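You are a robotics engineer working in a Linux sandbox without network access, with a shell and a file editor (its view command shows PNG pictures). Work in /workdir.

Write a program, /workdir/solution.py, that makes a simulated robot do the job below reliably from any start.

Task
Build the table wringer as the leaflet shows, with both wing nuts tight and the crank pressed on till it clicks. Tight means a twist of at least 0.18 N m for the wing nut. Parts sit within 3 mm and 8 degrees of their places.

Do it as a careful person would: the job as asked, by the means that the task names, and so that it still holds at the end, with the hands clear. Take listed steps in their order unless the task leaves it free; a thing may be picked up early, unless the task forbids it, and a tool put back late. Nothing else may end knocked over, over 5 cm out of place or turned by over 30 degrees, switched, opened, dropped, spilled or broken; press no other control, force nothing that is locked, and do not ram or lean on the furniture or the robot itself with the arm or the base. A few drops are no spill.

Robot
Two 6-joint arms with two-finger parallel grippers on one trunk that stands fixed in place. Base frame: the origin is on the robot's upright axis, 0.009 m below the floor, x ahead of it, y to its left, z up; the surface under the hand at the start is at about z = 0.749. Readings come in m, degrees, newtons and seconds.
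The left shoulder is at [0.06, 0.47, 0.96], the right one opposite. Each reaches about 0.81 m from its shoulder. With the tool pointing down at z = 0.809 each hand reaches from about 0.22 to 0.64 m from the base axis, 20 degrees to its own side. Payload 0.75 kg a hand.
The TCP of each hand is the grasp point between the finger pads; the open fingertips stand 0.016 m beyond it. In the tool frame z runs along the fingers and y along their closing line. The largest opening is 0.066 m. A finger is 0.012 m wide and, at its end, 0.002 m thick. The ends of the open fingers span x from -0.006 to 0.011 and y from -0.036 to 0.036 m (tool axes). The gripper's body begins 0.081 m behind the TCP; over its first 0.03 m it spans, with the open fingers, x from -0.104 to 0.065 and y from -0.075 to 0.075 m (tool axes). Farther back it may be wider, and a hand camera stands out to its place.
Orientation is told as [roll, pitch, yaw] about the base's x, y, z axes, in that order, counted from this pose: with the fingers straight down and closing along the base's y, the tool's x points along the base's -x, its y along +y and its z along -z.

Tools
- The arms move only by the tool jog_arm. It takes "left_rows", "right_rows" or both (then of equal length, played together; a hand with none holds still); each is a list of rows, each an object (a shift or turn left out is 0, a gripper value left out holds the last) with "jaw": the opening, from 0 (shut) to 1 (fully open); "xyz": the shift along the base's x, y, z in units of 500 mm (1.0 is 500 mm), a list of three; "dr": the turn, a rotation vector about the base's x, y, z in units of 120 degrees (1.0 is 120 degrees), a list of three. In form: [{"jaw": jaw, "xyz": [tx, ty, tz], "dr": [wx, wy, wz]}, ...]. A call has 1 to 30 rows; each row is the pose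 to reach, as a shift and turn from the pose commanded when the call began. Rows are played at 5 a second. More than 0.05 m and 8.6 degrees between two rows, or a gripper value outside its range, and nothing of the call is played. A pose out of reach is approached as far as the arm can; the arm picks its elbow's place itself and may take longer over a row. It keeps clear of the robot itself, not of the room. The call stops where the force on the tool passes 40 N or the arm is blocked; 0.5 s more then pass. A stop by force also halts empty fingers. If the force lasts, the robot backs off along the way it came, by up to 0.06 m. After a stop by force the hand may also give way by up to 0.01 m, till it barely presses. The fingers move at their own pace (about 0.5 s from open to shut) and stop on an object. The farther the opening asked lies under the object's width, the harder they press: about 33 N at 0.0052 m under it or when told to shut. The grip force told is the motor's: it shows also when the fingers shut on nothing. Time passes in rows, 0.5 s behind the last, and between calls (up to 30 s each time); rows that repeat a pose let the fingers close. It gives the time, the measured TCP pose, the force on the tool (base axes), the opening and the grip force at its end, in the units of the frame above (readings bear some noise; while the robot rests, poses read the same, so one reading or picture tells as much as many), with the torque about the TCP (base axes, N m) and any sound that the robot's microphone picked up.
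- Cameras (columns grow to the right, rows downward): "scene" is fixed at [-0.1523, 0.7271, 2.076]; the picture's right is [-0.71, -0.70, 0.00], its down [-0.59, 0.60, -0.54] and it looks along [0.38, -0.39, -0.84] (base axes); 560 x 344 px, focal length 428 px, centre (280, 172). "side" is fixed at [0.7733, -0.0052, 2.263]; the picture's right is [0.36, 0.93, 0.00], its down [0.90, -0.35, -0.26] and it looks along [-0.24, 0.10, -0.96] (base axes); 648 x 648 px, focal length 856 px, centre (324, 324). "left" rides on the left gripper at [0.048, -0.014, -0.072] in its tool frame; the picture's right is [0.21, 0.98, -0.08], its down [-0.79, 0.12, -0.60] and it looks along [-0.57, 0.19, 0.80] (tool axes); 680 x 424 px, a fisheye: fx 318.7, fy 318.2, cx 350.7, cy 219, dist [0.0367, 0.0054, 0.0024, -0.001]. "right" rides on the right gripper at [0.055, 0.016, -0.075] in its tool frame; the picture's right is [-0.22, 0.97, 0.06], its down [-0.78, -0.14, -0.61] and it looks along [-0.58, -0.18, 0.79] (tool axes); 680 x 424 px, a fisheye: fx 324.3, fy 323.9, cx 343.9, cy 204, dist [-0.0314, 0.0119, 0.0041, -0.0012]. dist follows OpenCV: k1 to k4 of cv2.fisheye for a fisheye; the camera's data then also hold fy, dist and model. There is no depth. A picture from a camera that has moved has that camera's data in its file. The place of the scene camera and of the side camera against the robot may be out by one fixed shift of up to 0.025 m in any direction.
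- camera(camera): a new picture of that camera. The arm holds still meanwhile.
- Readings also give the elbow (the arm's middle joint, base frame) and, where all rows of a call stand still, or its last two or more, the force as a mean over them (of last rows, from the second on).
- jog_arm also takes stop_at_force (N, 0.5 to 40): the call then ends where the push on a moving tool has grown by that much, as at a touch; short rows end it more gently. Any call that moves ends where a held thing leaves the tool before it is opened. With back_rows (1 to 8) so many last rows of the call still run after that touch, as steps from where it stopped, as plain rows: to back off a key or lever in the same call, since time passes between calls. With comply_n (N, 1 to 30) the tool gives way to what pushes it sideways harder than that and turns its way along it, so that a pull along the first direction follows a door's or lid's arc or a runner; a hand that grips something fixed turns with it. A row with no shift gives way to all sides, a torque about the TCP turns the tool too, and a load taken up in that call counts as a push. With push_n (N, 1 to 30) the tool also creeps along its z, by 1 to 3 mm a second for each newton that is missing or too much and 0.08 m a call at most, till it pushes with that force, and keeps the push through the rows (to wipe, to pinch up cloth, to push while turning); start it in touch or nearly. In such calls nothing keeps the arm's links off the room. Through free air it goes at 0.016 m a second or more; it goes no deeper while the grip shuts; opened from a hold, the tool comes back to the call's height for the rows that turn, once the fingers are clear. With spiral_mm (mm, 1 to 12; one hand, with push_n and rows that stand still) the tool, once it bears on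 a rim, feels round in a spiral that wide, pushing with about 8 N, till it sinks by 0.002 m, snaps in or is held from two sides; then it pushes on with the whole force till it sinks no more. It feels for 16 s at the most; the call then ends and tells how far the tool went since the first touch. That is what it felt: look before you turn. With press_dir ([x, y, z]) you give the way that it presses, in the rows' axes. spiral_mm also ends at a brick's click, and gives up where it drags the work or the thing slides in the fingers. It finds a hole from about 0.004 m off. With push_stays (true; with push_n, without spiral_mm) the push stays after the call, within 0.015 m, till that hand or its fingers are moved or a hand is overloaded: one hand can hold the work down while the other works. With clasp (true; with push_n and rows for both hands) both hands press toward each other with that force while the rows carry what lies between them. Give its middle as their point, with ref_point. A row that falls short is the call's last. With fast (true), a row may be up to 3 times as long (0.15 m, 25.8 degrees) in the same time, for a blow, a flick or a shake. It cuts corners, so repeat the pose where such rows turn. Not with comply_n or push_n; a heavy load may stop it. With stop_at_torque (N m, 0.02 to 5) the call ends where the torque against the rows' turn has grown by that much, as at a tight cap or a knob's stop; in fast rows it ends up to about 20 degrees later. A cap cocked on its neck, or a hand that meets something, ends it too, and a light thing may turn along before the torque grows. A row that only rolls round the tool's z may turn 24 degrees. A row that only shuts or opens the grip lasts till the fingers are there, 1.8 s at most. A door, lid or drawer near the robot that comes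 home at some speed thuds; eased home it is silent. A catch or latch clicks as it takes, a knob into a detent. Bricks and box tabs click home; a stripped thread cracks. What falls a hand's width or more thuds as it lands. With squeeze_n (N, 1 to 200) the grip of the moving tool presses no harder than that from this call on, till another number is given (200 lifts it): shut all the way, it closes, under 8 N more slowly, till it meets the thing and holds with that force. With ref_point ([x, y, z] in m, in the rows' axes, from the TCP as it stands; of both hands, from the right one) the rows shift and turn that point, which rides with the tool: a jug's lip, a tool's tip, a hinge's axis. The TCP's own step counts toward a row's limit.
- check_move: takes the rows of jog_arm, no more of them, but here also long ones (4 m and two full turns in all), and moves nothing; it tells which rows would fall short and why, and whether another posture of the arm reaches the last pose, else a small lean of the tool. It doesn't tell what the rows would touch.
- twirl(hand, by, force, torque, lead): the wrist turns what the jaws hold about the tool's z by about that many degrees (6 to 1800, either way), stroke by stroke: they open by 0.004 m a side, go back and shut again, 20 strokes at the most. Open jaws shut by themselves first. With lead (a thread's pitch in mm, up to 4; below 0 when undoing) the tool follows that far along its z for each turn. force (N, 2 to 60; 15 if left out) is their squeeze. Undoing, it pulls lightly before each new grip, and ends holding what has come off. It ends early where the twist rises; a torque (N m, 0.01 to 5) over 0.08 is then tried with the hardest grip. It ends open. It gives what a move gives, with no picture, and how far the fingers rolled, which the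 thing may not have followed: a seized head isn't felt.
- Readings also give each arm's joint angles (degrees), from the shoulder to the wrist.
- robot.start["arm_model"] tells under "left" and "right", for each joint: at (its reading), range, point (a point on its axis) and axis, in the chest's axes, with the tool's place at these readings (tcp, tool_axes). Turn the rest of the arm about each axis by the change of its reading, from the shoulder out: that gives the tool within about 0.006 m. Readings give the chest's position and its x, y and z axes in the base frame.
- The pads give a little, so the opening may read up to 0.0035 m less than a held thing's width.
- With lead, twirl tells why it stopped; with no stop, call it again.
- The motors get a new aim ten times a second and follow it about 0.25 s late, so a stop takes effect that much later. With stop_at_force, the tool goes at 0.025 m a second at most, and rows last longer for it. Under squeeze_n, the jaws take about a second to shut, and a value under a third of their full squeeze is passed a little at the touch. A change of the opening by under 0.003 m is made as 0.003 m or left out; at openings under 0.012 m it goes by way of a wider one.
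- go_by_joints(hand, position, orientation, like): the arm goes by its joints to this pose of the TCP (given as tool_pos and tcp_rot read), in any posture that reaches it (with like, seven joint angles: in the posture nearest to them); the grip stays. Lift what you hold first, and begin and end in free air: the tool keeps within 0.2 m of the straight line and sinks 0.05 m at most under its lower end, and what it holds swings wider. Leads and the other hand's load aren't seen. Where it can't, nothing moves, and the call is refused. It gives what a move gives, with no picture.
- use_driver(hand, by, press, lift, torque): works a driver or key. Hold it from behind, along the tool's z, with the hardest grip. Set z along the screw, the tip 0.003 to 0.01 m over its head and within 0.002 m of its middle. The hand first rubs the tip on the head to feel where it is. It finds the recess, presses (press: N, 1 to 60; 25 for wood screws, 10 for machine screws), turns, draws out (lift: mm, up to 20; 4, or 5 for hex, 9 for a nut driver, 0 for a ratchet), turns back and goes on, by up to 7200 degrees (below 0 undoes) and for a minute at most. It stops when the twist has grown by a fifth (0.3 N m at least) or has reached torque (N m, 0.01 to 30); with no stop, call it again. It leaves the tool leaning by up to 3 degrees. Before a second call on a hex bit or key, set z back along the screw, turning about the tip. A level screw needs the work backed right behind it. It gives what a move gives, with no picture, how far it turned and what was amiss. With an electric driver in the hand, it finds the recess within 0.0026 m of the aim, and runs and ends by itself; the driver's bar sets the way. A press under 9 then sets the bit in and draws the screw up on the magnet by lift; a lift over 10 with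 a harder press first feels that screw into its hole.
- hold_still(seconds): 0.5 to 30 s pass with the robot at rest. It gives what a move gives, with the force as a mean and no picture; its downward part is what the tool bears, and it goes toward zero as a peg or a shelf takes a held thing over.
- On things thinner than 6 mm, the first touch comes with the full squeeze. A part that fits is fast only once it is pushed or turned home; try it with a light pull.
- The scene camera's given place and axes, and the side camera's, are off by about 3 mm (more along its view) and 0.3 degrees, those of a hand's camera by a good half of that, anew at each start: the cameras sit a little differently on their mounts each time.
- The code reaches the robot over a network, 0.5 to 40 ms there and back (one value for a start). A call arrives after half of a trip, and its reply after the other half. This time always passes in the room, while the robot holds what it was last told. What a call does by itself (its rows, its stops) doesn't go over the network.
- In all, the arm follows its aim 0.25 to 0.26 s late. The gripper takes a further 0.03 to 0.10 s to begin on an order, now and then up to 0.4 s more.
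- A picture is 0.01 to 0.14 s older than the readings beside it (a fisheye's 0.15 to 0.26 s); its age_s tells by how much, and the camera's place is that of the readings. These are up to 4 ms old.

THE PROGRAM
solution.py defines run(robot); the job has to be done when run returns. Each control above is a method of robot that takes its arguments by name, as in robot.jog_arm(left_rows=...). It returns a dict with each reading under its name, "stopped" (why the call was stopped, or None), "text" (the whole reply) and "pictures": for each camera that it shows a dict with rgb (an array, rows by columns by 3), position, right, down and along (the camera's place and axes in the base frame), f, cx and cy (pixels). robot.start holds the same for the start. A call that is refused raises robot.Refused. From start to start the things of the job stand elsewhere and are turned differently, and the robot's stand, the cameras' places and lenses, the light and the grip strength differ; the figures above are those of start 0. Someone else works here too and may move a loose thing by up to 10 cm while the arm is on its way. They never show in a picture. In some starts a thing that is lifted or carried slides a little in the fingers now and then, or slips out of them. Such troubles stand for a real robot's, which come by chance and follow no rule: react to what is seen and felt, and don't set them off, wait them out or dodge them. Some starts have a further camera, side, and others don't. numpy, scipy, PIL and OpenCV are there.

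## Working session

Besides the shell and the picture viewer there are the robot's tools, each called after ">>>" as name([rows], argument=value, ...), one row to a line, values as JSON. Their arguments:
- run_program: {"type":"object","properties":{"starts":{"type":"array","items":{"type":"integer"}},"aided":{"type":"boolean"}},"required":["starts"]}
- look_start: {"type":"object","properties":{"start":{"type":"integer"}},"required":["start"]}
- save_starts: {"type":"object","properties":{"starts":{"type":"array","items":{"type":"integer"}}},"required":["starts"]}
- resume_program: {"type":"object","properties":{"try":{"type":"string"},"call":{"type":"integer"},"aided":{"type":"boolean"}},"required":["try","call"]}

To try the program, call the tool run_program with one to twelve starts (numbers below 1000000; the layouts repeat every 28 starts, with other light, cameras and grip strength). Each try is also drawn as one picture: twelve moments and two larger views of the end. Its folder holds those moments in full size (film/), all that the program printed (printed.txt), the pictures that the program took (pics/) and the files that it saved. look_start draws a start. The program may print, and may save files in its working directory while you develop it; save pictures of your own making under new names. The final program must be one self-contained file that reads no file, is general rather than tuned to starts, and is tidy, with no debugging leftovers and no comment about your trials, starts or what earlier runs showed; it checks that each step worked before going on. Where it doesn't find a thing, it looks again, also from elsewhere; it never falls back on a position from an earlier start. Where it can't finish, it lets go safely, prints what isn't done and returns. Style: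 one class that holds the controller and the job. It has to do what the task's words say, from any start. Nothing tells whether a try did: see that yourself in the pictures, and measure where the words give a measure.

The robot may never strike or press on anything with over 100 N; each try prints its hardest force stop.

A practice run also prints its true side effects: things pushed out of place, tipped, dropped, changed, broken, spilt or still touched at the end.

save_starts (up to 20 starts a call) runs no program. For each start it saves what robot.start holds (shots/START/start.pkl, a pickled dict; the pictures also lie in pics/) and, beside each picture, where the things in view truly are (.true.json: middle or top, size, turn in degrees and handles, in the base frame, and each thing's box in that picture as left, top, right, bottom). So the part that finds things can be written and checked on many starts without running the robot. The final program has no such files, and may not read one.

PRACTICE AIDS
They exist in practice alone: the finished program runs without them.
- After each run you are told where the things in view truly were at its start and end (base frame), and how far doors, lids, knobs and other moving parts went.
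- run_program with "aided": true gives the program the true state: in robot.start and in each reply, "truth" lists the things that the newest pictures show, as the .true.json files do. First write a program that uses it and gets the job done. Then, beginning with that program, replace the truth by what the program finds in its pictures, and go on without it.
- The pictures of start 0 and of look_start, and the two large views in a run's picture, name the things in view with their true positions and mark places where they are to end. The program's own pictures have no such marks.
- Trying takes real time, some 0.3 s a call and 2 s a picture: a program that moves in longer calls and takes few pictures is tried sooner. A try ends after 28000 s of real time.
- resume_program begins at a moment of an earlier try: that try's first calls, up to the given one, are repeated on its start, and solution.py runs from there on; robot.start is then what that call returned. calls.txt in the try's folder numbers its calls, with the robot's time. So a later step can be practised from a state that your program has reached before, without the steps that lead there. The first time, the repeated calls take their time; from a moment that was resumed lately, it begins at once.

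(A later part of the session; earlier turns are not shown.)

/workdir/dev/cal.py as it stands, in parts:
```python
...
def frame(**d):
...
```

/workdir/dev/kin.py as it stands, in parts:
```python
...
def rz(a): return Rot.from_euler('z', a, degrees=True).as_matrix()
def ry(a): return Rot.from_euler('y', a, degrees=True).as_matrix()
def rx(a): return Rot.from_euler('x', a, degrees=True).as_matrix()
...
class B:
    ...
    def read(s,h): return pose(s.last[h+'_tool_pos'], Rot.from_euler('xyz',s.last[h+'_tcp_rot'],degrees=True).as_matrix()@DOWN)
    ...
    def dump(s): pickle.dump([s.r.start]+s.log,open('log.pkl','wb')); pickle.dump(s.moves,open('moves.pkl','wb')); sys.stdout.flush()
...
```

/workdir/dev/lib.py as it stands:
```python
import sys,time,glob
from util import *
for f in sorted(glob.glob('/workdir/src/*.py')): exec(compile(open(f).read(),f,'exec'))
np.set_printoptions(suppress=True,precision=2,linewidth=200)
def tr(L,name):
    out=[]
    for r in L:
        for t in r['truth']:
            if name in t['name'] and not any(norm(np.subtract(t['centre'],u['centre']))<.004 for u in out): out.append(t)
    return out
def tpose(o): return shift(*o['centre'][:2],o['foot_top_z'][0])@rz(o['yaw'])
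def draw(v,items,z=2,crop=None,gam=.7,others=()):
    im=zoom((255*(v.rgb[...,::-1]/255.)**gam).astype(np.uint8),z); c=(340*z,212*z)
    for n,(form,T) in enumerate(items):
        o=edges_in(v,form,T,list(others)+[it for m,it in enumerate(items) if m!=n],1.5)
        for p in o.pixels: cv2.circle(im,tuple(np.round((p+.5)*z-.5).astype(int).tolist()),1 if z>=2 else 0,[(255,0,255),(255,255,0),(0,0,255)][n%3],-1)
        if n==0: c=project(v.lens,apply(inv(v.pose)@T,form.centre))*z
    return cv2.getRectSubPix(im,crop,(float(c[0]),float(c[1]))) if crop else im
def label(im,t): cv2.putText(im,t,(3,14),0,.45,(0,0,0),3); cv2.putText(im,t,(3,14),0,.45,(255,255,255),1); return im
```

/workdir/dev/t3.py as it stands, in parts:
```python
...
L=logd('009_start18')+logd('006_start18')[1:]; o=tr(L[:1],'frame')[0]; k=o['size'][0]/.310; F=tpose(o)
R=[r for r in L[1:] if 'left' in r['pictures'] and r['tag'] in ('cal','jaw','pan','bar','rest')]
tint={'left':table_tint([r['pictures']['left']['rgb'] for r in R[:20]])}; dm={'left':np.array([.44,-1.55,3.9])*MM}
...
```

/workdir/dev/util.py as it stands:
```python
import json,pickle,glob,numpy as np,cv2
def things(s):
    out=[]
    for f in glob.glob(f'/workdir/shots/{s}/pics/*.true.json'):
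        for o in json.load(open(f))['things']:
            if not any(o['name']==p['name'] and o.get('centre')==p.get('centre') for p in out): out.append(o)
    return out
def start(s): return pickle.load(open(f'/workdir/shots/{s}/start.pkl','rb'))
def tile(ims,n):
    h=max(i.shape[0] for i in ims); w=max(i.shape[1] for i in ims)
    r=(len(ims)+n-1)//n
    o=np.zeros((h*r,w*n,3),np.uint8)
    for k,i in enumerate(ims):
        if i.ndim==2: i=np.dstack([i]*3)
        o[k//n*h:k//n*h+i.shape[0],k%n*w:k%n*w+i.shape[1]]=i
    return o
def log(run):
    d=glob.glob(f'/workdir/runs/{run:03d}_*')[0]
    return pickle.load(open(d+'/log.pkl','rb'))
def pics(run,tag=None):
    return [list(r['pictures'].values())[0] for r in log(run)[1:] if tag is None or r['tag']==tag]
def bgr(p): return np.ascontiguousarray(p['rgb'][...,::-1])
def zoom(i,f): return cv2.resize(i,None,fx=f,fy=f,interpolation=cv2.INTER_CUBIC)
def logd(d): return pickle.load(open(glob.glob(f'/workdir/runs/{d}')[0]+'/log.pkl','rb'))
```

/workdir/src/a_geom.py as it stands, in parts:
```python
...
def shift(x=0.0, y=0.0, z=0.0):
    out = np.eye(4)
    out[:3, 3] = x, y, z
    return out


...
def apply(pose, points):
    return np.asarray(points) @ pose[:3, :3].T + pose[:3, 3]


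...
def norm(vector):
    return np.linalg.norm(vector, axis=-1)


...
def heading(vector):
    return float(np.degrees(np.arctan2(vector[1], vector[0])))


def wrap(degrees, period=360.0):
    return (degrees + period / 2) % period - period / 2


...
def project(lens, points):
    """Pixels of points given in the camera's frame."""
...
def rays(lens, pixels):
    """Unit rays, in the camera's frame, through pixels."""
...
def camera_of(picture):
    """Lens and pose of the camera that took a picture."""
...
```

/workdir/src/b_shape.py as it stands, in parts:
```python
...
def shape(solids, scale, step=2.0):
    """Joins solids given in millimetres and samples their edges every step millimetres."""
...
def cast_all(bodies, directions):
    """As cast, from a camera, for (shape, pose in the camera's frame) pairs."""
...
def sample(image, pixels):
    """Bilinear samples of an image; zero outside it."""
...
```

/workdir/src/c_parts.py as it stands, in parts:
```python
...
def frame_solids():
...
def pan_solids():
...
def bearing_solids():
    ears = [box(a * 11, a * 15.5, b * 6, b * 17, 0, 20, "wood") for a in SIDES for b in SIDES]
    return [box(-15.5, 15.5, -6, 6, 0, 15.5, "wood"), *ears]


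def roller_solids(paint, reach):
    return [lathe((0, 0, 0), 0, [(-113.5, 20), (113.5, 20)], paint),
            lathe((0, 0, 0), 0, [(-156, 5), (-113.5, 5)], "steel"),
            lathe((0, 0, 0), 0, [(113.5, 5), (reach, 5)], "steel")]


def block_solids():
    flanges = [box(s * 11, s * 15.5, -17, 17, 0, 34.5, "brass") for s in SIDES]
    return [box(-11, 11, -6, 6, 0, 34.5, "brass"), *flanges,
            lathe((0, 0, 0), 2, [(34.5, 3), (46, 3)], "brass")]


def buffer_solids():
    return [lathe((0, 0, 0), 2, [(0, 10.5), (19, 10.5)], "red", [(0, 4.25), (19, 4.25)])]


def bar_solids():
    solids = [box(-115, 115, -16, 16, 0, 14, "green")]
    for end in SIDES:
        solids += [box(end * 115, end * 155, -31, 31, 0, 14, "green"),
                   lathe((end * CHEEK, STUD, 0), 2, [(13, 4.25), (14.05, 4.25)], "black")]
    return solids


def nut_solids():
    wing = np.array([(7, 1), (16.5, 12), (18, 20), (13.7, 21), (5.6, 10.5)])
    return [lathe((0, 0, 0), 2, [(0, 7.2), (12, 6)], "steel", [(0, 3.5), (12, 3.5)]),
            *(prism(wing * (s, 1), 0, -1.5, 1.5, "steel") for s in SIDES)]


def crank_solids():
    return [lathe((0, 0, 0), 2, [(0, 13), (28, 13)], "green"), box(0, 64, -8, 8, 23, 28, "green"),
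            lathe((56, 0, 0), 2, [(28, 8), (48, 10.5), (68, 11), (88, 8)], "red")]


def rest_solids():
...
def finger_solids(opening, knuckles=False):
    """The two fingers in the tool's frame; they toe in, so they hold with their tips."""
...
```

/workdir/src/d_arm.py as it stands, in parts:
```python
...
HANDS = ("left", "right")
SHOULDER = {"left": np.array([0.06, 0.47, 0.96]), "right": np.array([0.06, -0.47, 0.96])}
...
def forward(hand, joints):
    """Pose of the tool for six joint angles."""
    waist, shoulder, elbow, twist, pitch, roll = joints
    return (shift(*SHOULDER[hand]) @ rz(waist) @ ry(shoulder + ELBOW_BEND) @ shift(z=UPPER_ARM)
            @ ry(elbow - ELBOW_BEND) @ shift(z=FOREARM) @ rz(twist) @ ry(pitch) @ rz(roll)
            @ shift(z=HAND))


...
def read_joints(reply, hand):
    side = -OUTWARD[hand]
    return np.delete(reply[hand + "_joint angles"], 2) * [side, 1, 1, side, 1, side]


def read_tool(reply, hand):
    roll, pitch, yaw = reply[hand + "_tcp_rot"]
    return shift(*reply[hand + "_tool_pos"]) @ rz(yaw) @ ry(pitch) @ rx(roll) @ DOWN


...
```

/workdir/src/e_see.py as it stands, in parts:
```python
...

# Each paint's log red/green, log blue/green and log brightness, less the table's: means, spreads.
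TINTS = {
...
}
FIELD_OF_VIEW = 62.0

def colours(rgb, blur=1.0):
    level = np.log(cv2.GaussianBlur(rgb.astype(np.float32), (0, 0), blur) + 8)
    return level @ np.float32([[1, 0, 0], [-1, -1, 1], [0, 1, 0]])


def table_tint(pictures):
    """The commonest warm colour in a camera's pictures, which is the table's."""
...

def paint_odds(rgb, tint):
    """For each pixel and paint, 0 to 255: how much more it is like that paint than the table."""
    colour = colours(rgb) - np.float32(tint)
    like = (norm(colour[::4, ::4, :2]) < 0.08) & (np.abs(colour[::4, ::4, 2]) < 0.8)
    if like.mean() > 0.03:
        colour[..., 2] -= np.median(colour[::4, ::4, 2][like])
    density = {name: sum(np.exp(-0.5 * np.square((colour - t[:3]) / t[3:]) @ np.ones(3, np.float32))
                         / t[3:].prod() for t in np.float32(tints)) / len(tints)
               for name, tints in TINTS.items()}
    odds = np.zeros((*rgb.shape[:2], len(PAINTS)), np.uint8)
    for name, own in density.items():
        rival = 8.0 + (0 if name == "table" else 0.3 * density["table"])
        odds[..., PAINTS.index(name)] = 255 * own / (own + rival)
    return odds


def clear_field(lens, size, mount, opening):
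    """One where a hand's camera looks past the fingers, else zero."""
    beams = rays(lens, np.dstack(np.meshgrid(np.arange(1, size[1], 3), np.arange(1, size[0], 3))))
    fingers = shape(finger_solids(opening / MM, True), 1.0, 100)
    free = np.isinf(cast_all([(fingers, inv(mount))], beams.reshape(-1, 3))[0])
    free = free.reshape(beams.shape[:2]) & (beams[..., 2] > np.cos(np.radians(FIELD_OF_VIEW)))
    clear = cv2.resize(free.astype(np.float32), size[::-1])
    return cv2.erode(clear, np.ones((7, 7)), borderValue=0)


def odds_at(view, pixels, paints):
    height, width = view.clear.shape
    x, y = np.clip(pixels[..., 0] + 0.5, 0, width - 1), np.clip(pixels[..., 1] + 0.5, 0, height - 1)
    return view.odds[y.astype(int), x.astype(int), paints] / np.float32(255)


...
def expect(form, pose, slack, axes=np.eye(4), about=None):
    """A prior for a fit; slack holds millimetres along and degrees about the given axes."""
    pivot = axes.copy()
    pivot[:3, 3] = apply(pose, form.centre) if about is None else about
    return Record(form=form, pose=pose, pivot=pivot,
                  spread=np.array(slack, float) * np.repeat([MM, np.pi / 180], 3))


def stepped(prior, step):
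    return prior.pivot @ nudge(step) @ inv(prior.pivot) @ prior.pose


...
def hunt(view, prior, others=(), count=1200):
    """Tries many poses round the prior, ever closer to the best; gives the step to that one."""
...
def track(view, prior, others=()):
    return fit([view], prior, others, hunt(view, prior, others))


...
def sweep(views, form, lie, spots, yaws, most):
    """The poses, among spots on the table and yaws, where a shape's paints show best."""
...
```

```bash
cd /workdir
cat >> src/d_arm.py <<'E'

# An arm's bias: six joint offsets and two tilts of its base in degrees, the base's shift in mm.
BIAS_SPREAD = np.array([1.5, 1.2, 1.2, 3, 2.5, 3, 0.6, 0.6, 4, 4, 3])


def stand(hand, bias):
    return (shift(*(SHOULDER[hand] + bias[8:] * MM)) @ rx(bias[6]) @ ry(bias[7])
            @ shift(*-SHOULDER[hand]))


def biased(hand, bias, joints):
    """Where the tool truly is when the joints read as given."""
    return stand(hand, bias) @ forward(hand, joints + bias[:6])


def adjust(sightings, start):
    """Both arms' biases, the table's height and the kit's scale that best explain the sightings.

    Each sighting is the pose, in a hand's camera, of a thing that stood still at its anchor.
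    """
    anchors = list({id(item.anchor): item.anchor for item in sightings}.values())

    def errors(x):
        places = {id(anchor): shift(a * MM, b * MM, x[22] * MM - anchor[2, 3]) @ anchor @ rz(c)
                  for anchor, (a, b, c) in zip(anchors, x[24:].reshape(-1, 3))}
        out = []
        for item in sightings:
            bias = x[:22].reshape(2, 11)[HANDS.index(item.hand)]
            seen = item.seen.copy()
            seen[:3, 3] *= x[23] / 100
            camera = biased(item.hand, bias, item.joints) @ item.link
            out.append(item.weights @ gap(inv(camera) @ places[id(item.anchor)] @ inv(seen),
                                          np.eye(4)))
        return np.array(out), places[id(anchors[-1])]

    x = np.concatenate([start, np.zeros(3 * len(anchors))])
    usual = np.concatenate([np.zeros(22), [740, 100], np.zeros(3 * len(anchors))])
    firmness = np.concatenate([BIAS_SPREAD, BIAS_SPREAD, [10, 6], [100] * 3 * len(anchors)]) ** -2.0
    for width in (1000, 30, 12, 6, 4, 4, 4):
        error = errors(x)[0]
        slopes = np.array([(errors(x + 1e-3 * e)[0] - error).ravel() / 1e-3 for e in np.eye(len(x))])
        pull = slopes * np.repeat(1 / (1 + (norm(error) / width) ** 2), 6)
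        x = x - np.linalg.solve(pull @ slopes.T + np.diag(firmness),
                                pull @ error.ravel() + firmness * (x - usual))
    return x[:24], errors(x)[1], norm(errors(x)[0])

E
cat > src/g_job.py <<'E'

def level(pose, height):
    """The pose with the same place and heading that stands upright at a height."""
    return shift(*pose[:2, 3], height) @ rz(heading(pose[:3, 0]))


class WringerJob:
    def __init__(self, robot):
        self.robot, self.reply = robot, robot.start
        self.arms = {name: Record(name=name, bias=np.zeros(11), lens_shift=np.eye(4), tint=None)
                     for name in HANDS}
        self.table, self.scale = 0.74, 1.0
        self.sightings = []

    def view_of(self, arm, reply):
        picture = reply["pictures"][arm.name]
        lens, camera = camera_of(picture)
        joints, tool, rgb = read_joints(reply, arm.name), read_tool(reply, arm.name), picture["rgb"]
        mount = arm.lens_shift @ inv(tool) @ camera
        link = inv(forward(arm.name, joints)) @ tool @ mount
        return Record(hand=arm.name, lens=lens, joints=joints, mount=mount, link=link, rgb=rgb,
                      pose=biased(arm.name, arm.bias, joints) @ link, blurred={},
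                      light=cv2.GaussianBlur((rgb / np.float32(255)) ** 2.2, (0, 0), 0.7),
                      odds=paint_odds(rgb, arm.tint),
                      clear=clear_field(lens, rgb.shape[:2], mount, reply[arm.name + "_width"]))

    def tune_camera(self, arm, replies):
        """Learns a camera's colour cast, and its true place from the open fingers in its view."""
        arm.tint = table_tint([reply["pictures"][arm.name]["rgb"] for reply in replies])
        views = [self.view_of(arm, reply) for reply in replies[:4]]
        for view in views:
            view.pose, view.clear = view.mount, np.ones_like(view.clear)
        fingers = shape(finger_solids(replies[0][arm.name + "_width"] / MM), 1.0)
        prior = expect(fingers, np.eye(4), (2, 2, 2, 0.1, 0.1, 0.1))
        arm.lens_shift = shift(*-fit(views, prior, (), hunt(views[0], prior)).pose[:3, 3])

    def sight(self, view, pose, anchor, reaches=(6, 3, 2)):
        prior = expect(self.frame.form, pose, (25, 25, 25, 4, 4, 4), view.pose, view.pose[:3, 3])
        found = fit([view], prior, reaches=reaches)
        if found.score > 0.33 and found.count > 120:
            seen = inv(view.pose) @ found.pose
            seen[:3, 3] /= self.scale
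            play = np.diag(np.repeat([MM, np.radians(0.2)], 3) ** 2)
            weights = np.linalg.inv(np.linalg.cholesky(np.linalg.inv(found.firmness) + play))
            return [Record(hand=view.hand, joints=view.joints, link=view.link, seen=seen,
                           weights=weights, anchor=anchor, pose=found.pose,
                           worth=found.score ** 3 * found.count)]
        return []

    def recalibrate(self, views=()):
        start = [*self.arms["left"].bias, *self.arms["right"].bias, self.table / MM, self.scale * 100]
        x, self.frame.pose, self.misfit = adjust(self.sightings, start)
        self.arms["left"].bias, self.arms["right"].bias = x[:22].reshape(2, 11)
        self.table, self.scale = x[22] * MM, x[23] / 100
        for view in views:
            view.pose = biased(view.hand, self.arms[view.hand].bias, view.joints) @ view.link

    def find_frame(self, views):
        self.frame = Record(form=shape(frame_solids(), 1.0, 4))
        spots = grid(0.015, self.table).reshape(-1, 3)
        rough = []
        for view in views:
            guess = sweep([view], self.frame.form, np.eye(4), spots, range(0, 180, 10), 1)[0]
            if guess.score > 0.4:
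                rough += self.sight(view, guess.pose, None, (25, 15, 10, 6, 3, 2))
        anchor = level(max(rough, key=lambda item: item.worth).pose, self.table)
        for item in rough:
            item.anchor = anchor
            if item.pose[:3, 0] @ anchor[:3, 0] < 0:
                item.seen, item.pose = item.seen @ rz(180), item.pose @ rz(180)
        self.sightings = [item for item in rough if norm(gap(item.pose, anchor) * [3, 3, 3, 1, 1, 1]) < 0.35]
        for _ in range(2):
            self.recalibrate(views)
            self.frame.form = shape(frame_solids(), self.scale, 4)
            self.sightings = []
            for view in views:
                prior = expect(self.frame.form, self.frame.pose, (4, 4, 4, 1.2, 1.2, 0.8), view.pose, view.pose[:3, 3])
                self.sightings += self.sight(view, stepped(prior, hunt(view, prior)), self.frame.pose)
        self.recalibrate(views)


def grid(step, height):
    x, y = np.meshgrid(np.arange(0.1, 1.0, step), np.arange(-0.9, 1.15, step), indexing="ij")
    return np.dstack([x, y, np.full_like(x, height)])
E
cat > dev/t5.py <<'E'
import lib
from lib import *
def boot():
    _p=paint_odds
    def po(rgb,tint):
        o=_p(rgb,tint); c=colours(rgb)-tint; o[...,2]=255*np.clip((-c[...,0]-.17)/.1,0,1)*np.clip((-c[...,0]-c[...,1])/.1,0,1); return o
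    lib.paint_odds=po
DIRS=[d for d in sorted(glob.glob('/workdir/runs/010_*')+glob.glob('/workdir/runs/008_*')) if not d.endswith('56')]
def load(d,cal=True):
    L=pickle.load(open(d+'/log.pkl','rb')); J=WringerJob(Record(start=L[0])); V=[]
    if cal:
        A,J.table,J.scale,P=pickle.load(open(d+'/cal.pkl','rb')); J.frame=Record(form=shape(frame_solids(),J.scale,4),pose=P)
        for h in HANDS: J.arms[h].bias,J.arms[h].lens_shift,J.arms[h].tint=A[h]
    for h,arm in J.arms.items():
        R=[r for r in L[1:] if h in r['pictures']]
        if not cal: J.tune_camera(arm,[r for r in R if r['tag']=='survey'])
        for r in R: v=J.view_of(arm,r); v.tag=r['tag']; v.at=r.get('at'); V.append(v)
    return L,J,V
if __name__=='__main__':
    if len(sys.argv)>2: boot()
    for d in DIRS[int(sys.argv[1])::2]:
        t0=time.time(); L,J,V=load(d,False); J.find_frame([v for v in V if v.tag=='survey']); o=tr(L,'frame')[0]; F=tpose(o)
        if J.frame.pose[:3,0]@F[:3,0]<0: J.frame.pose=J.frame.pose@rz(180)
        print(d[-8:],'%.0fs'%(time.time()-t0),'dk %.3f'%(J.scale-o['size'][0]/.31),np.round(gap(J.frame.pose,F)[[0,1,2,5]]*[1e3,1e3,1e3,57.3],1),' '.join('%s%.0f'%(s.hand[0],m) for s,m in zip(J.sightings,J.misfit)),np.round(J.arms['right'].bias,1),flush=True)
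        pickle.dump(({h:(a.bias,a.lens_shift,a.tint) for h,a in J.arms.items()},J.table,J.scale,J.frame.pose),open(d+'/cal.pkl','wb'))
E
cat > dev/par <<'E'
#!/bin/bash
export OMP_NUM_THREADS=1 OPENBLAS_NUM_THREADS=1; cd /workdir/dev; s=$1; shift; (python $s 0 $@ > o0.txt 2>&1 &  python $s 1 $@ > o1.txt 2>&1; wait); cat o0.txt o1.txt
E
chmod +x dev/par; dev/par t5.py boot
```

```text
_start10 7s dk 0.002 [ 3.8  6.9 -0.3  0.7] l1 l1 l1 l0 r1 r1 r2 r1 r1 r1 r1 [-1.3  0.1 -0.6  5.3 -0.7  0.3  0.5  0.3  0.4 -1.  -0.1]
_start17 6s dk 0.001 [ 6.4 -6.8 -1.4 -1.1] l1 l1 l1 l2 r1 r1 r1 [-0.3  0.2  0.1 -1.7  1.6  0.2 -0.2 -0.2  0.5  0.1  0.7]
8_start3 6s dk -0.007 [ 3.3 12.3  0.8  0.9] l1 l1 l1 l1 r2 r2 r14 [-0.4  0.5  0.1  0.8 -3.  -1.1 -0.2 -0.1  0.4  1.  -0.3]
_start57 7s dk -0.003 [ 5.  -3.8 -1.3 -0.4] l1 l1 l1 l1 l1 r2 r1 r1 [-0.   0.2  0.3 -2.9  0.7  2.4 -0.2 -0.4  0.4 -0.   0.1]
_start62 8s dk 0.001 [ 1.8 -3.7 -1.8 -0.4] l1 l1 l1 l2 r1 r1 r1 r1 [-0.7  0.1 -0.2  0.7  1.7  0.3  0.1  0.1  0.2 -2.4  0.7]
_start70 8s dk -0.006 [-0.2 -0.8  1.2 -0.4] l1 l1 l2 l2 l1 l1 r1 r1 r3 r1 [-0.2  0.7 -0.6  0.1  1.3 -0.2  0.5  0.6 -0.3 -0.4  1.6]
_start74 7s dk 0.000 [-7.  -2.2 -2.7  0.2] l1 l1 l1 l1 l1 l1 r0 [-0.4 -0.1  0.5  1.3  2.2 -4.2  0.1  0.1 -0.1 -2.2 -0.2]
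_start78 7s dk 0.000 [ 6.7 -1.3 -0.4  0.4] l1 l1 l1 l1 r1 r1 r1 r1 [ 0.9 -0.2 -0.4 -3.6 -0.9  0.7 -0.4  0.3 -0.3  1.2  0.4]
_start83 6s dk -0.004 [ 0.7 -6.   2.1 -0.6] l1 l2 l1 l1 r1 r1 r1 r1 [-2.  -0.5  0.   3.3  2.   0.4 -0.1  0.3  1.2 -1.6  0. ]
_start12 7s dk -0.002 [-2.4  3.6  1.   0.3] l1 l1 l1 l1 l1 l1 l2 r1 r1 r1 [ 0.1 -0.1 -0.2  0.7 -0.2  2.7 -0.1  0.  -0.5  0.4  0.4]
_start20 7s dk 0.001 [-2.   1.  -3.1  0.6] l1 l1 l1 l1 r1 r1 r1 r1 [ 0.9  0.2  0.1 -2.9  1.1 -1.2 -0.4 -0.1 -0.   1.8  0.2]
8_start8 6s dk -0.001 [ 2.2  0.4  0.1 -0.5] l1 l1 l1 l0 r1 r1 r1 r1 [-0.8  0.2 -0.5  2.   0.9  1.   0.   0.2  0.8 -0.4  0.8]
_start60 7s dk -0.005 [-4.9 -0.7  3.9  0.6] l13 l0 l1 l1 l1 l2 r0 [ 0.8 -0.3 -0.  -1.6 -0.2 -1.4 -0.  -0.2 -0.9 -0.5 -0.2]
_start65 7s dk 0.000 [ 5.   7.4 -5.6  1.2] l1 l1 l1 l1 r2 r0 r1 [ 1.1  0.6 -0.2 -2.1 -1.9  2.  -0.3  0.1 -0.4  2.3  0.4]
_start71 7s dk -0.001 [ 1.9 -1.9  3.7  0. ] l1 l1 l1 l1 r1 r1 r1 r1 [ 0.2  0.1 -0.1 -1.1 -0.4  2.4 -0.3 -0.5 -0.2 -0.1 -0.3]
_start75 7s dk -0.004 [ 8.4 -4.7  4.6  0. ] l1 l0 l1 l1 l1 r1 r2 r1 [ 0.6  0.1 -0.5 -3.2 -0.   3.5 -0.3 -0.1 -0.4  0.7  0.5]
_start80 7s dk -0.005 [ 5.7 -4.2  2.5 -0.3] l1 l1 l1 l1 r1 r1 r2 r1 [-0.1 -0.8  0.1 -0.2 -1.3  3.2 -0.2  0.6 -0.2 -1.1 -0.8]
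```

```bash
cd /workdir/dev; cat > t6.py <<'E'
from t5 import *
if len(sys.argv)>2: boot(); DOUBT[3:]=.7
I=np.eye(4)
def objs(L,J):
    k=J.scale; F=tpose(tr(L,'frame')[0]); G=J.frame.pose@inv(F); out=[]
    for n,sol in (('drip',pan_solids()),('top bar',bar_solids()),('bearing',bearing_solids()),('brass',block_solids()),('buffer',buffer_solids()),('rest',rest_solids()),('nut',nut_solids()),('crank',crank_solids()),('cream',roller_solids('cream',179)),('grey top',roller_solids('grey',156))):
        f=shape(sol,k,2 if n in('bearing','brass','buffer','nut','crank') else 4)
        for o in tr(L,n):
            if n=='nut': P=[shift(*o['centre'])@rz(a)@ry(95)@shift(*-f.centre) for a in range(0,360,30)]
            elif n=='crank': P=[shift(*o['centre'])@rz(o['yaw'])@rx(92)@shift(*-f.centre)]
            elif n in('cream','grey top'): P=[shift(*o['centre'])@rz(wrap(o['yaw'],180)-90)@shift(*-f.centre)]
            else: P=[tpose(o)]
            out.append((n,f,[G@p for p in P],o))
    return out
if __name__=='__main__':
  for d in DIRS[int(sys.argv[1])::2]:
    L,J,V=load(d); O=objs(L,J); data=[]; crops=[]
    for v in V:
        B=[]; good=[]
        for n,f,P,o in [('frame',J.frame.form,[J.frame.pose],None)]+O:
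            c=apply(inv(v.pose)@P[0],f.centre); T=P[0]; ok=False
            if norm(c)<(.24 if f.radius<.04 else .45) and sample(v.clear,project(v.lens,c))>.9:
                a=max((track(v,expect(f,p,(5,5,1.5,.4,.4,10 if n=='nut' else 1.5))) for p in P),key=lambda a:a.score); T=a.pose; ok=a.score>.22
                if o and v.at is not None and norm(np.subtract(v.at,o['centre']))<.06: crops.append((n,label(draw(v,[(f,T)],1.3 if f.radius<.04 else .6,(160,130)),'%s %.2f'%(d[-2:],a.score))))
            B.append((f,inv(v.pose)@T)); good.append(ok)
        px=np.dstack(np.meshgrid(np.arange(0,680,2),np.arange(0,424,2))); R=rays(v.lens,px).reshape(-1,3)
        dist,paint=cast_all(B,R); dg,_=cast_all([b for b,g in zip(B,good) if g],R)
        W=R@v.pose[:3,:3].T; X=v.pose[:3,3]+W*((J.table-v.pose[2,3])/np.minimum(W[:,2],-1e-3))[:,None]; ro=tr(L,'rest')[0]['centre']
        lab=np.where(np.isinf(dist),((X[:,0]>ro[0])&(X[:,0]<.55)&(abs(X[:,1]-ro[1])<.45))*1,np.where(dg==dist,paint,0)).reshape(212,340).astype(np.uint8)
        lab[(cv2.erode(lab,np.ones((3,3)))!=cv2.dilate(lab,np.ones((3,3))))|(v.clear[::2,::2]<.9)]=0
        c=colours(v.rgb)-J.arms[v.hand].tint; like=(norm(c[::4,::4,:2])<.08)&(abs(c[::4,::4,2])<.8)
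        if like.mean()>.03: c[...,2]-=np.median(c[::4,::4,2][like])
        for p in range(1,len(PAINTS)):
            s=c[::2,::2][lab==p]
            if len(s)>10: data.append((p,v.hand,s[np.random.permutation(len(s))[:300]]))
    pickle.dump((data,crops),open(d+'/col.pkl','wb'))
E
time ./par t6.py boot; cat > t7.py <<'E'
from t5 import *
C=sum((pickle.load(open(d+'/col.pkl','rb'))[1] for d in DIRS),[]); ims=[]
for n in ('bearing','brass','buffer','nut','crank'): r=[i for m,i in C if m==n][:24 if n not in('crank','buffer') else 12]; ims+=r+[r[0]*0]*(-len(r)%12)
cv2.imwrite('a.png',tile(ims,12))
E
python t7.py
```

```text
real	0m50.890s
user	1m31.885s
sys	0m1.417s
```

View /workdir/dev/a.png

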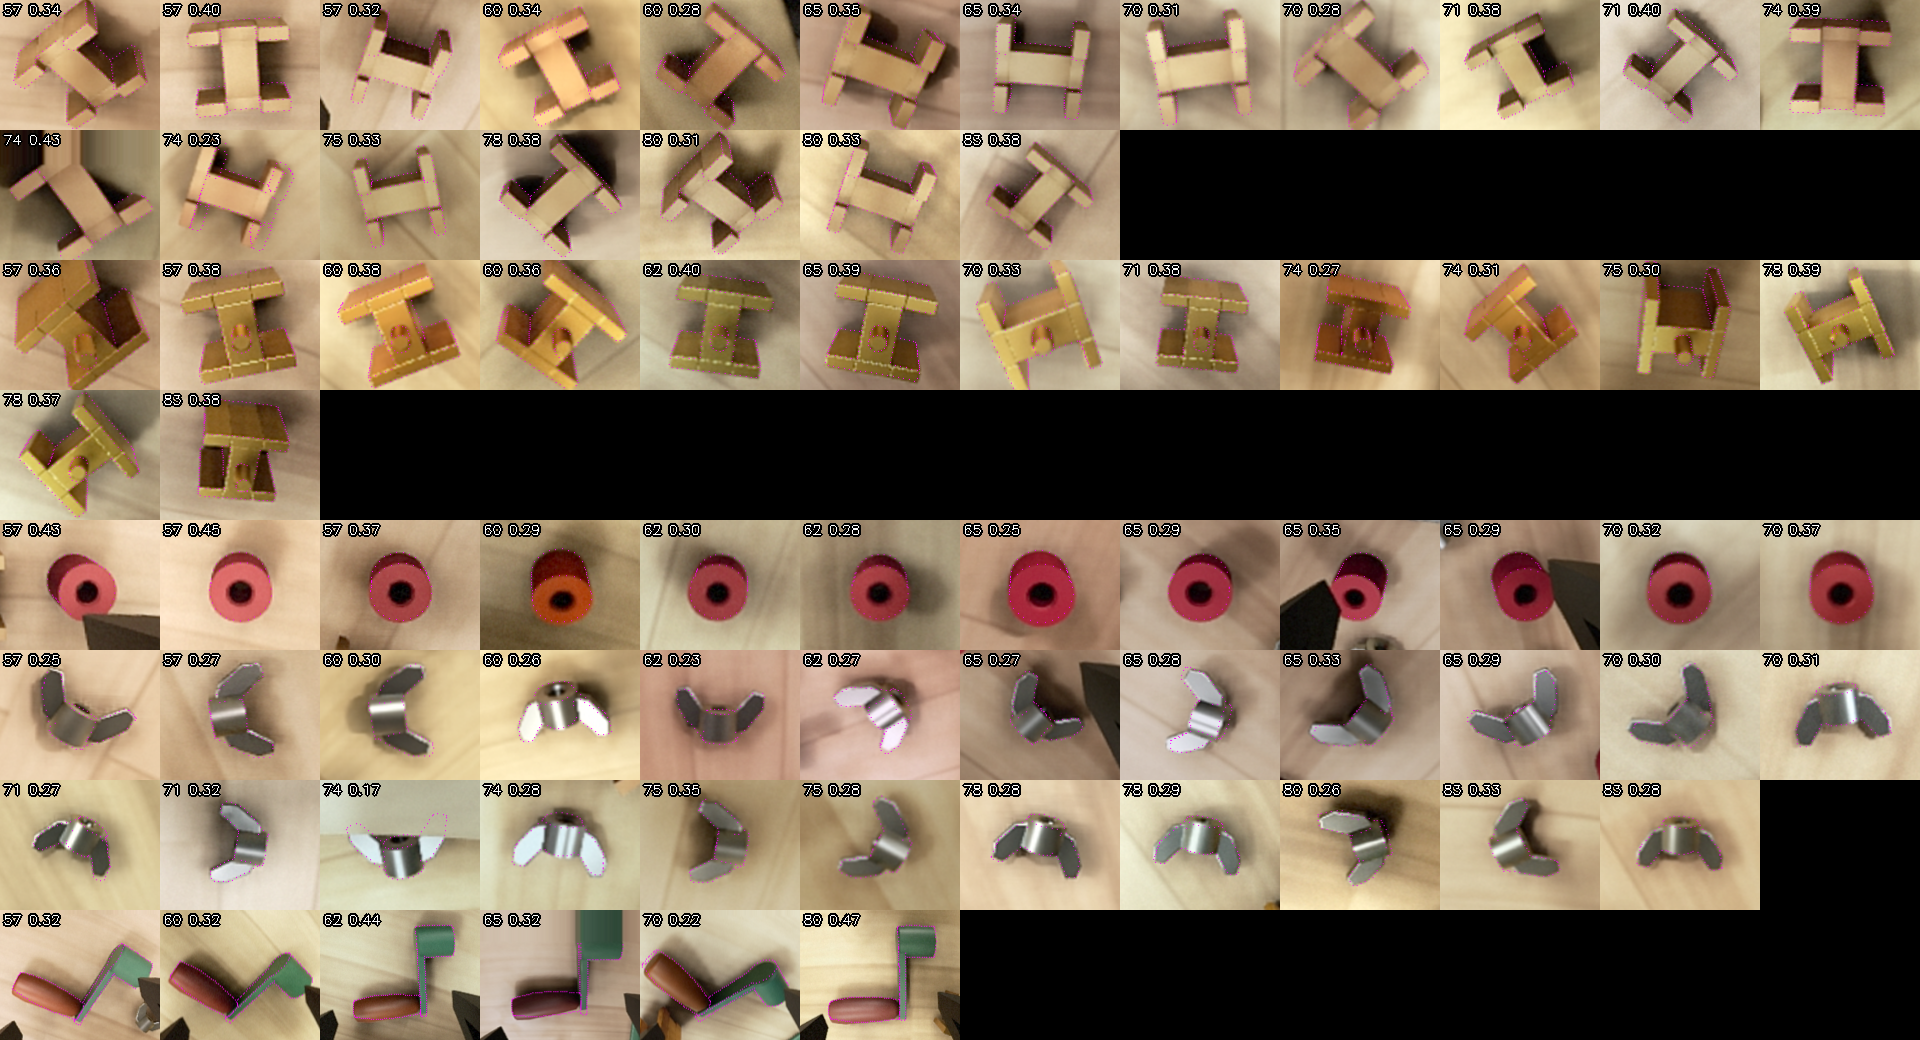

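```bash
cd /workdir/dev; cat > t8.py <<'E'
from t5 import *
D=[(i,*x) for i,d in enumerate(DIRS) for x in pickle.load(open(d+'/col.pkl','rb'))[0]]
rng=np.random.default_rng(0); cols=rng.integers(60,255,(40,3)); ims=[]
T=np.vstack([s for i,p,h,s in D if p==1])[::10]
for ax in (0,1):
  for P in range(1,10):
    im=np.zeros((300,215,3),np.uint8); wide=PAINTS[P] in('green','red','brass')
    def pt(s): 
        sc=80 if wide else 200
        q=np.c_[107+s[:,0]*sc,120-s[:,1]*sc] if ax==0 else np.c_[130+s[:,1]*sc*.7,70-s[:,2]*90]
        return q.astype(int).clip(0,[214,299])
    q=pt(T); im[q[:,1],q[:,0]]=70
    for i,p,h,s in D:
        if p==P: q=pt(s[::3]); im[q[:,1],q[:,0]]=cols[i]
    ims.append(label(im,PAINTS[P]+(' u,v',' v,l')[ax])); im[:,0]=255
cv2.imwrite('b.png',tile(ims,9))
E
python t8.py
```

```text
(no output)
```

View /workdir/dev/b.png

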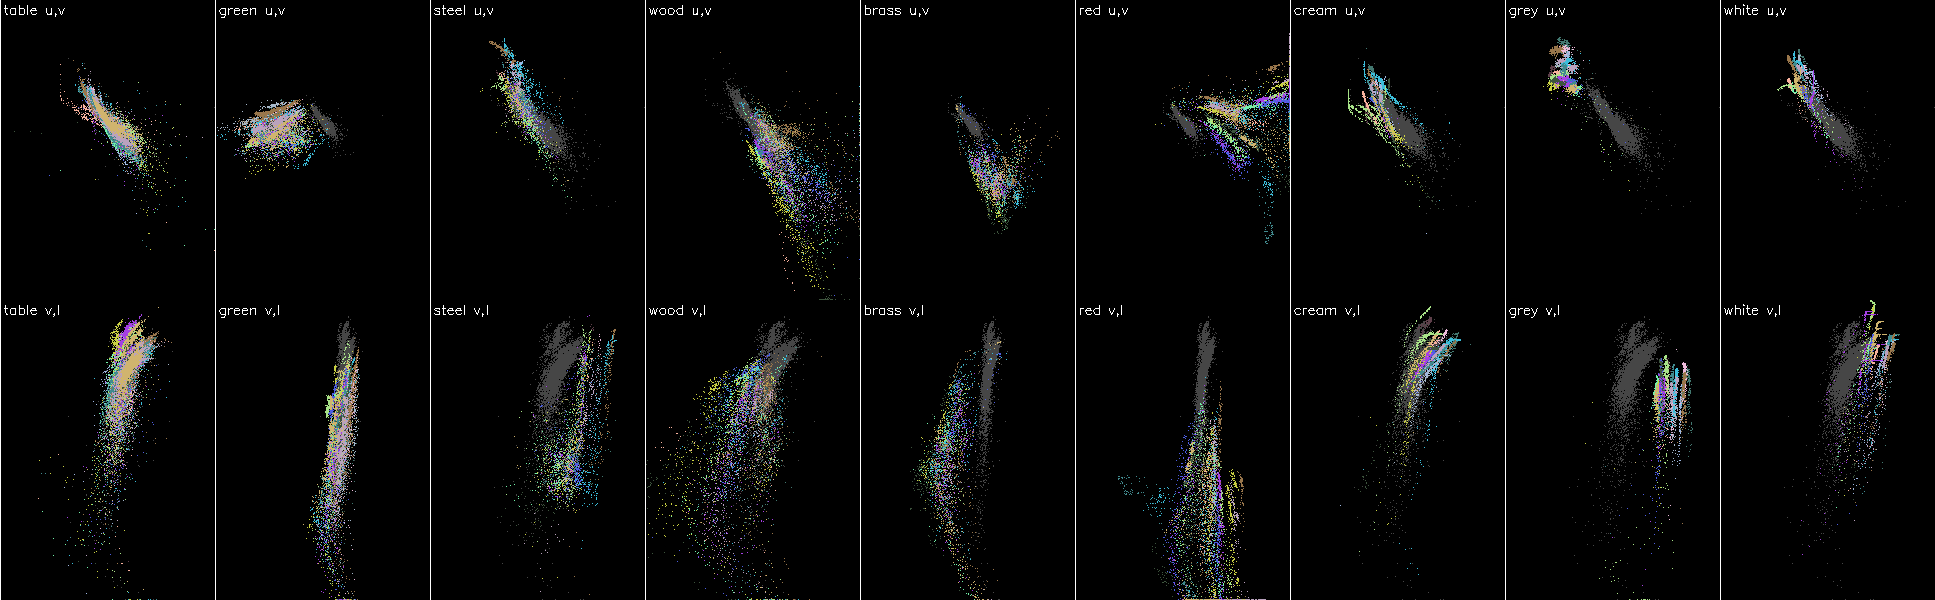

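```bash
cd /workdir/dev; cat > t9.py <<'E'
from t5 import *
from scipy.optimize import minimize
D=[(i,*x) for i,d in enumerate(DIRS) for x in pickle.load(open(d+'/col.pkl','rb'))[0]]
rng=np.random.default_rng(0); S={}
for P in range(1,10):
    per=[np.vstack([s for j,p,h,s in D if p==P and j==i]) for i in range(len(DIRS)) if any(p==P and j==i for j,p,h,s in D)]
    S[PAINTS[P]]=np.vstack([s[rng.integers(0,len(s),1200 if P==1 else 300)] for s in per])
neutral=['steel','white','grey','cream']
NEG=dict(green=['steel','white','grey','cream','wood','brass','red'],red=['wood','brass','green','steel'],brass=['green','red','steel'],wood=['green','red','steel','grey'],steel=['green','red','wood','brass'],white=['green','red','wood','grey'],grey=['green','cream','white','red'],cream=['green','grey','white','wood','red'],table=['green','red','brass','grey','white','steel'])
for n in NEG:
    rest=np.vstack([S[m] for m in NEG[n]]); X=np.vstack([S[n],rest]+([S['table']] if n!='table' else [])); X=np.c_[X,np.ones(len(X))]
    w=np.r_[np.ones(len(S[n]))/len(S[n]),np.ones(len(rest))/len(rest)*.6,np.ones(len(S['table']))/len(S['table'])][:len(X)]; y=np.arange(len(X))<len(S[n])
    def f(p):
        A=p.reshape(4,-1); s=1/(1+np.exp(-np.clip(X@A,-30,30))); q=s.prod(1); pr=.005+.99*q
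        g=(w*np.where(y,-1/pr,1/(1-pr))*.99*q)[:,None]*(1-s)
        return -(w*np.log(np.where(y,pr,1-pr))).sum()+2e-5*(p**2).sum(),(X.T@g).ravel()+4e-5*p
    m=2 if n in('green','red','brass','wood') else 3
    b=min((minimize(f,rng.normal(size=4*m)*4,jac=True,method='L-BFGS-B') for _ in range(8)),key=lambda r:r.fun); A=b.x.reshape(4,-1)
    q=lambda Z:(1/(1+np.exp(-np.c_[Z,np.ones(len(Z))]@A))).prod(1).mean()
    print('    "%s": %s,'%(n,[tuple(r) for r in np.round(A.T,1).tolist()]),'#',' '.join('%s %.2f'%(m,q(S[m])) for m in S if q(S[m])>.03))
E
python t9.py
```

```text
    "green": [(-14.0, 4.5, -4.0, -1.7), (-25.0, -14.6, -1.0, -5.3)], # green 0.98 grey 0.11
    "red": [(5.1, 4.6, 2.0, 5.6), (23.0, 13.0, -1.3, -6.4)], # wood 0.06 brass 0.08 red 0.98
    "brass": [(7.6, -19.7, 1.4, -5.3), (-14.2, -6.5, -2.6, 3.8)], # wood 0.42 brass 0.95 red 0.08
    "wood": [(-15.9, -7.4, -1.3, 4.2), (17.1, -14.8, -1.8, -2.9)], # table 0.15 steel 0.08 wood 0.82 brass 0.94 red 0.08
    "steel": [(-34.8, 15.8, -8.6, -4.4), (23.0, 11.4, -0.3, 5.9), (-11.4, 1.2, 3.4, 7.9)], # table 0.04 green 0.03 steel 0.94 wood 0.08 cream 0.32 grey 0.94 white 0.71
    "white": [(-33.0, 26.9, -4.3, -4.2), (41.0, -2.9, 4.7, 9.6), (-2.0, 0.1, 3.3, 7.7)], # table 0.07 steel 0.71 cream 0.59 grey 0.19 white 0.89
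    "grey": [(-27.4, 5.1, -1.1, -3.1), (20.6, 18.5, 0.4, 6.0), (-23.8, 7.7, -17.8, -3.9)], # green 0.06 steel 0.52 grey 0.96 white 0.13
    "cream": [(-61.4, 0.4, -7.1, -2.2), (1.7, -7.1, -7.4, 8.0), (21.9, -18.9, 8.8, 6.1)], # table 0.16 steel 0.15 wood 0.04 cream 0.76 white 0.55
    "table": [(25.9, -22.8, 5.6, 4.7), (-0.1, 16.4, 0.3, 6.2), (-17.4, -7.1, 1.2, 6.2)], # table 0.96 steel 0.09 wood 0.69 brass 0.06 cream 0.66 white 0.23
```

```bash
cd /workdir && python - <<'E'
import re
s=open('src/e_see.py').read()
a=s.index("# Each paint's"); b=s.index('FIELD_OF_VIEW')
s=s[:a]+'''# A paint lies inside soft bounds on log red/green, log blue/green and log brightness, each
# counted from the table's; a bound is three factors and a constant.
TINTS = {
    "table": [(26, -23, 5.5, 4.7), (0, 16, 0.3, 6.2), (-17, -7, 1.2, 6.2)],
    "green": [(-14, 4.5, -4, -1.7), (-25, -14.5, -1, -5.3)],
    "steel": [(-35, 16, -8.5, -4.4), (23, 11.5, -0.3, 5.9), (-11.5, 1, 3.4, 7.9)],
    "wood": [(-16, -7.5, -1.3, 4.2), (17, -15, -1.8, -2.9)],
    "brass": [(7.5, -20, 1.4, -5.3), (-14, -6.5, -2.6, 3.8)],
    "red": [(5, 4.5, 2, 5.6), (23, 13, -1.3, -6.4)],
    "cream": [(-61, 0, -7, -2.2), (2, -7, -7.4, 8), (22, -19, 8.8, 6.1)],
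    "grey": [(-27, 5, -1.1, -3.1), (21, 18.5, 0.4, 6), (-24, 8, -18, -3.9)],
    "white": [(-33, 27, -4.3, -4.2), (41, -3, 4.7, 9.6), (-2, 0, 3.3, 7.7)],
    "black": [(0, 0, -5, -6)],
}
'''+s[b:]
a=s.index("def paint_odds"); b=s.index('def clear_field')
s=s[:a]+'''def paint_odds(rgb, tint):
    """For each pixel and paint, from 0 to 255, how much it looks like that paint."""
    colour = colours(rgb) - np.float32(tint)
    like = (norm(colour[::4, ::4, :2]) < 0.08) & (np.abs(colour[::4, ::4, 2]) < 0.8)
    if like.mean() > 0.03:
        colour[..., 2] -= np.median(colour[::4, ::4, 2][like])
    odds = np.zeros((*rgb.shape[:2], len(PAINTS)), np.uint8)
    for name, bounds in TINTS.items():
        inside = [0.5 + 0.5 * np.tanh((colour @ b[:3] + b[3]) / 2) for b in np.float32(bounds)]
        odds[..., PAINTS.index(name)] = 255 * np.prod(inside, 0)
    return odds


'''+s[b:]
open('src/e_see.py','w').write(s)
E
cd dev; ./par t5.py | cut -c1-100 | awk 'NR%3==0'; cat > t10.py <<'E'
from t5 import *
ims=[]
for d in [d for d in DIRS if '010' in d][:10]:
    L,J,V=load(d); V=[v for v in V if v.tag=='survey']; G=grid(.005,J.table); C=[];W=[];O=[]
    for v in V:
        s=apply(inv(v.pose),G); px=project(v.lens,s); W.append(sample(v.clear,px)*np.minimum(.4/norm(s),1.3)**4*(norm(s)<.8)); t=J.arms[v.hand].tint
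        C.append(sample(v.rgb,px)/np.exp([t[0]+t[2],t[2],t[1]+t[2]])*[190,170,140]); O.append(odds_at(v,px,1))
    W=np.array(W); im=((np.array(C)*W[...,None]).sum(0)/(W.sum(0)[...,None]+1e-6)).clip(0,255).astype(np.uint8)
    o=((np.array(O)*W).sum(0)/(W.sum(0)+1e-6)*255).astype(np.uint8)
    ims+=[label(np.ascontiguousarray(im[::-1,::-1,::-1]),d[-2:]),o[::-1,::-1]]
cv2.imwrite('a.png',zoom(tile(ims,4),1.2))
E
python t10.py
```

```text
8_start3 5s dk -0.005 [ 0.2  4.2 -1.2 -0.1] l1 l1 l1 l1 r1 r1 r1 [ 0.5 -0.1 -0.  -0.1 -1.5  0.6  0.1
_start70 6s dk -0.004 [-0.6 -2.3  1.4 -0.5] l1 l1 l2 l1 l1 l1 r1 r1 r2 r1 [-0.4  0.  -0.3  0.7  1.5 
_start83 5s dk -0.004 [ 0.8 -5.8  1.8 -0.6] l1 l2 l1 l2 r1 r1 r1 r1 [-1.9 -0.5 -0.   3.3  2.1  0.4 -
8_start8 5s dk -0.000 [ 2.4  0.6 -0.1 -0.5] l1 l1 l1 l0 r1 r1 r1 r1 [-0.8  0.2 -0.5  2.   0.8  1.   
_start71 5s dk -0.001 [ 1.9 -1.7  3.6  0. ] l1 l1 l0 l1 r1 r1 r1 r1 [ 0.2  0.1 -0.1 -1.1 -0.4  2.4 -
```

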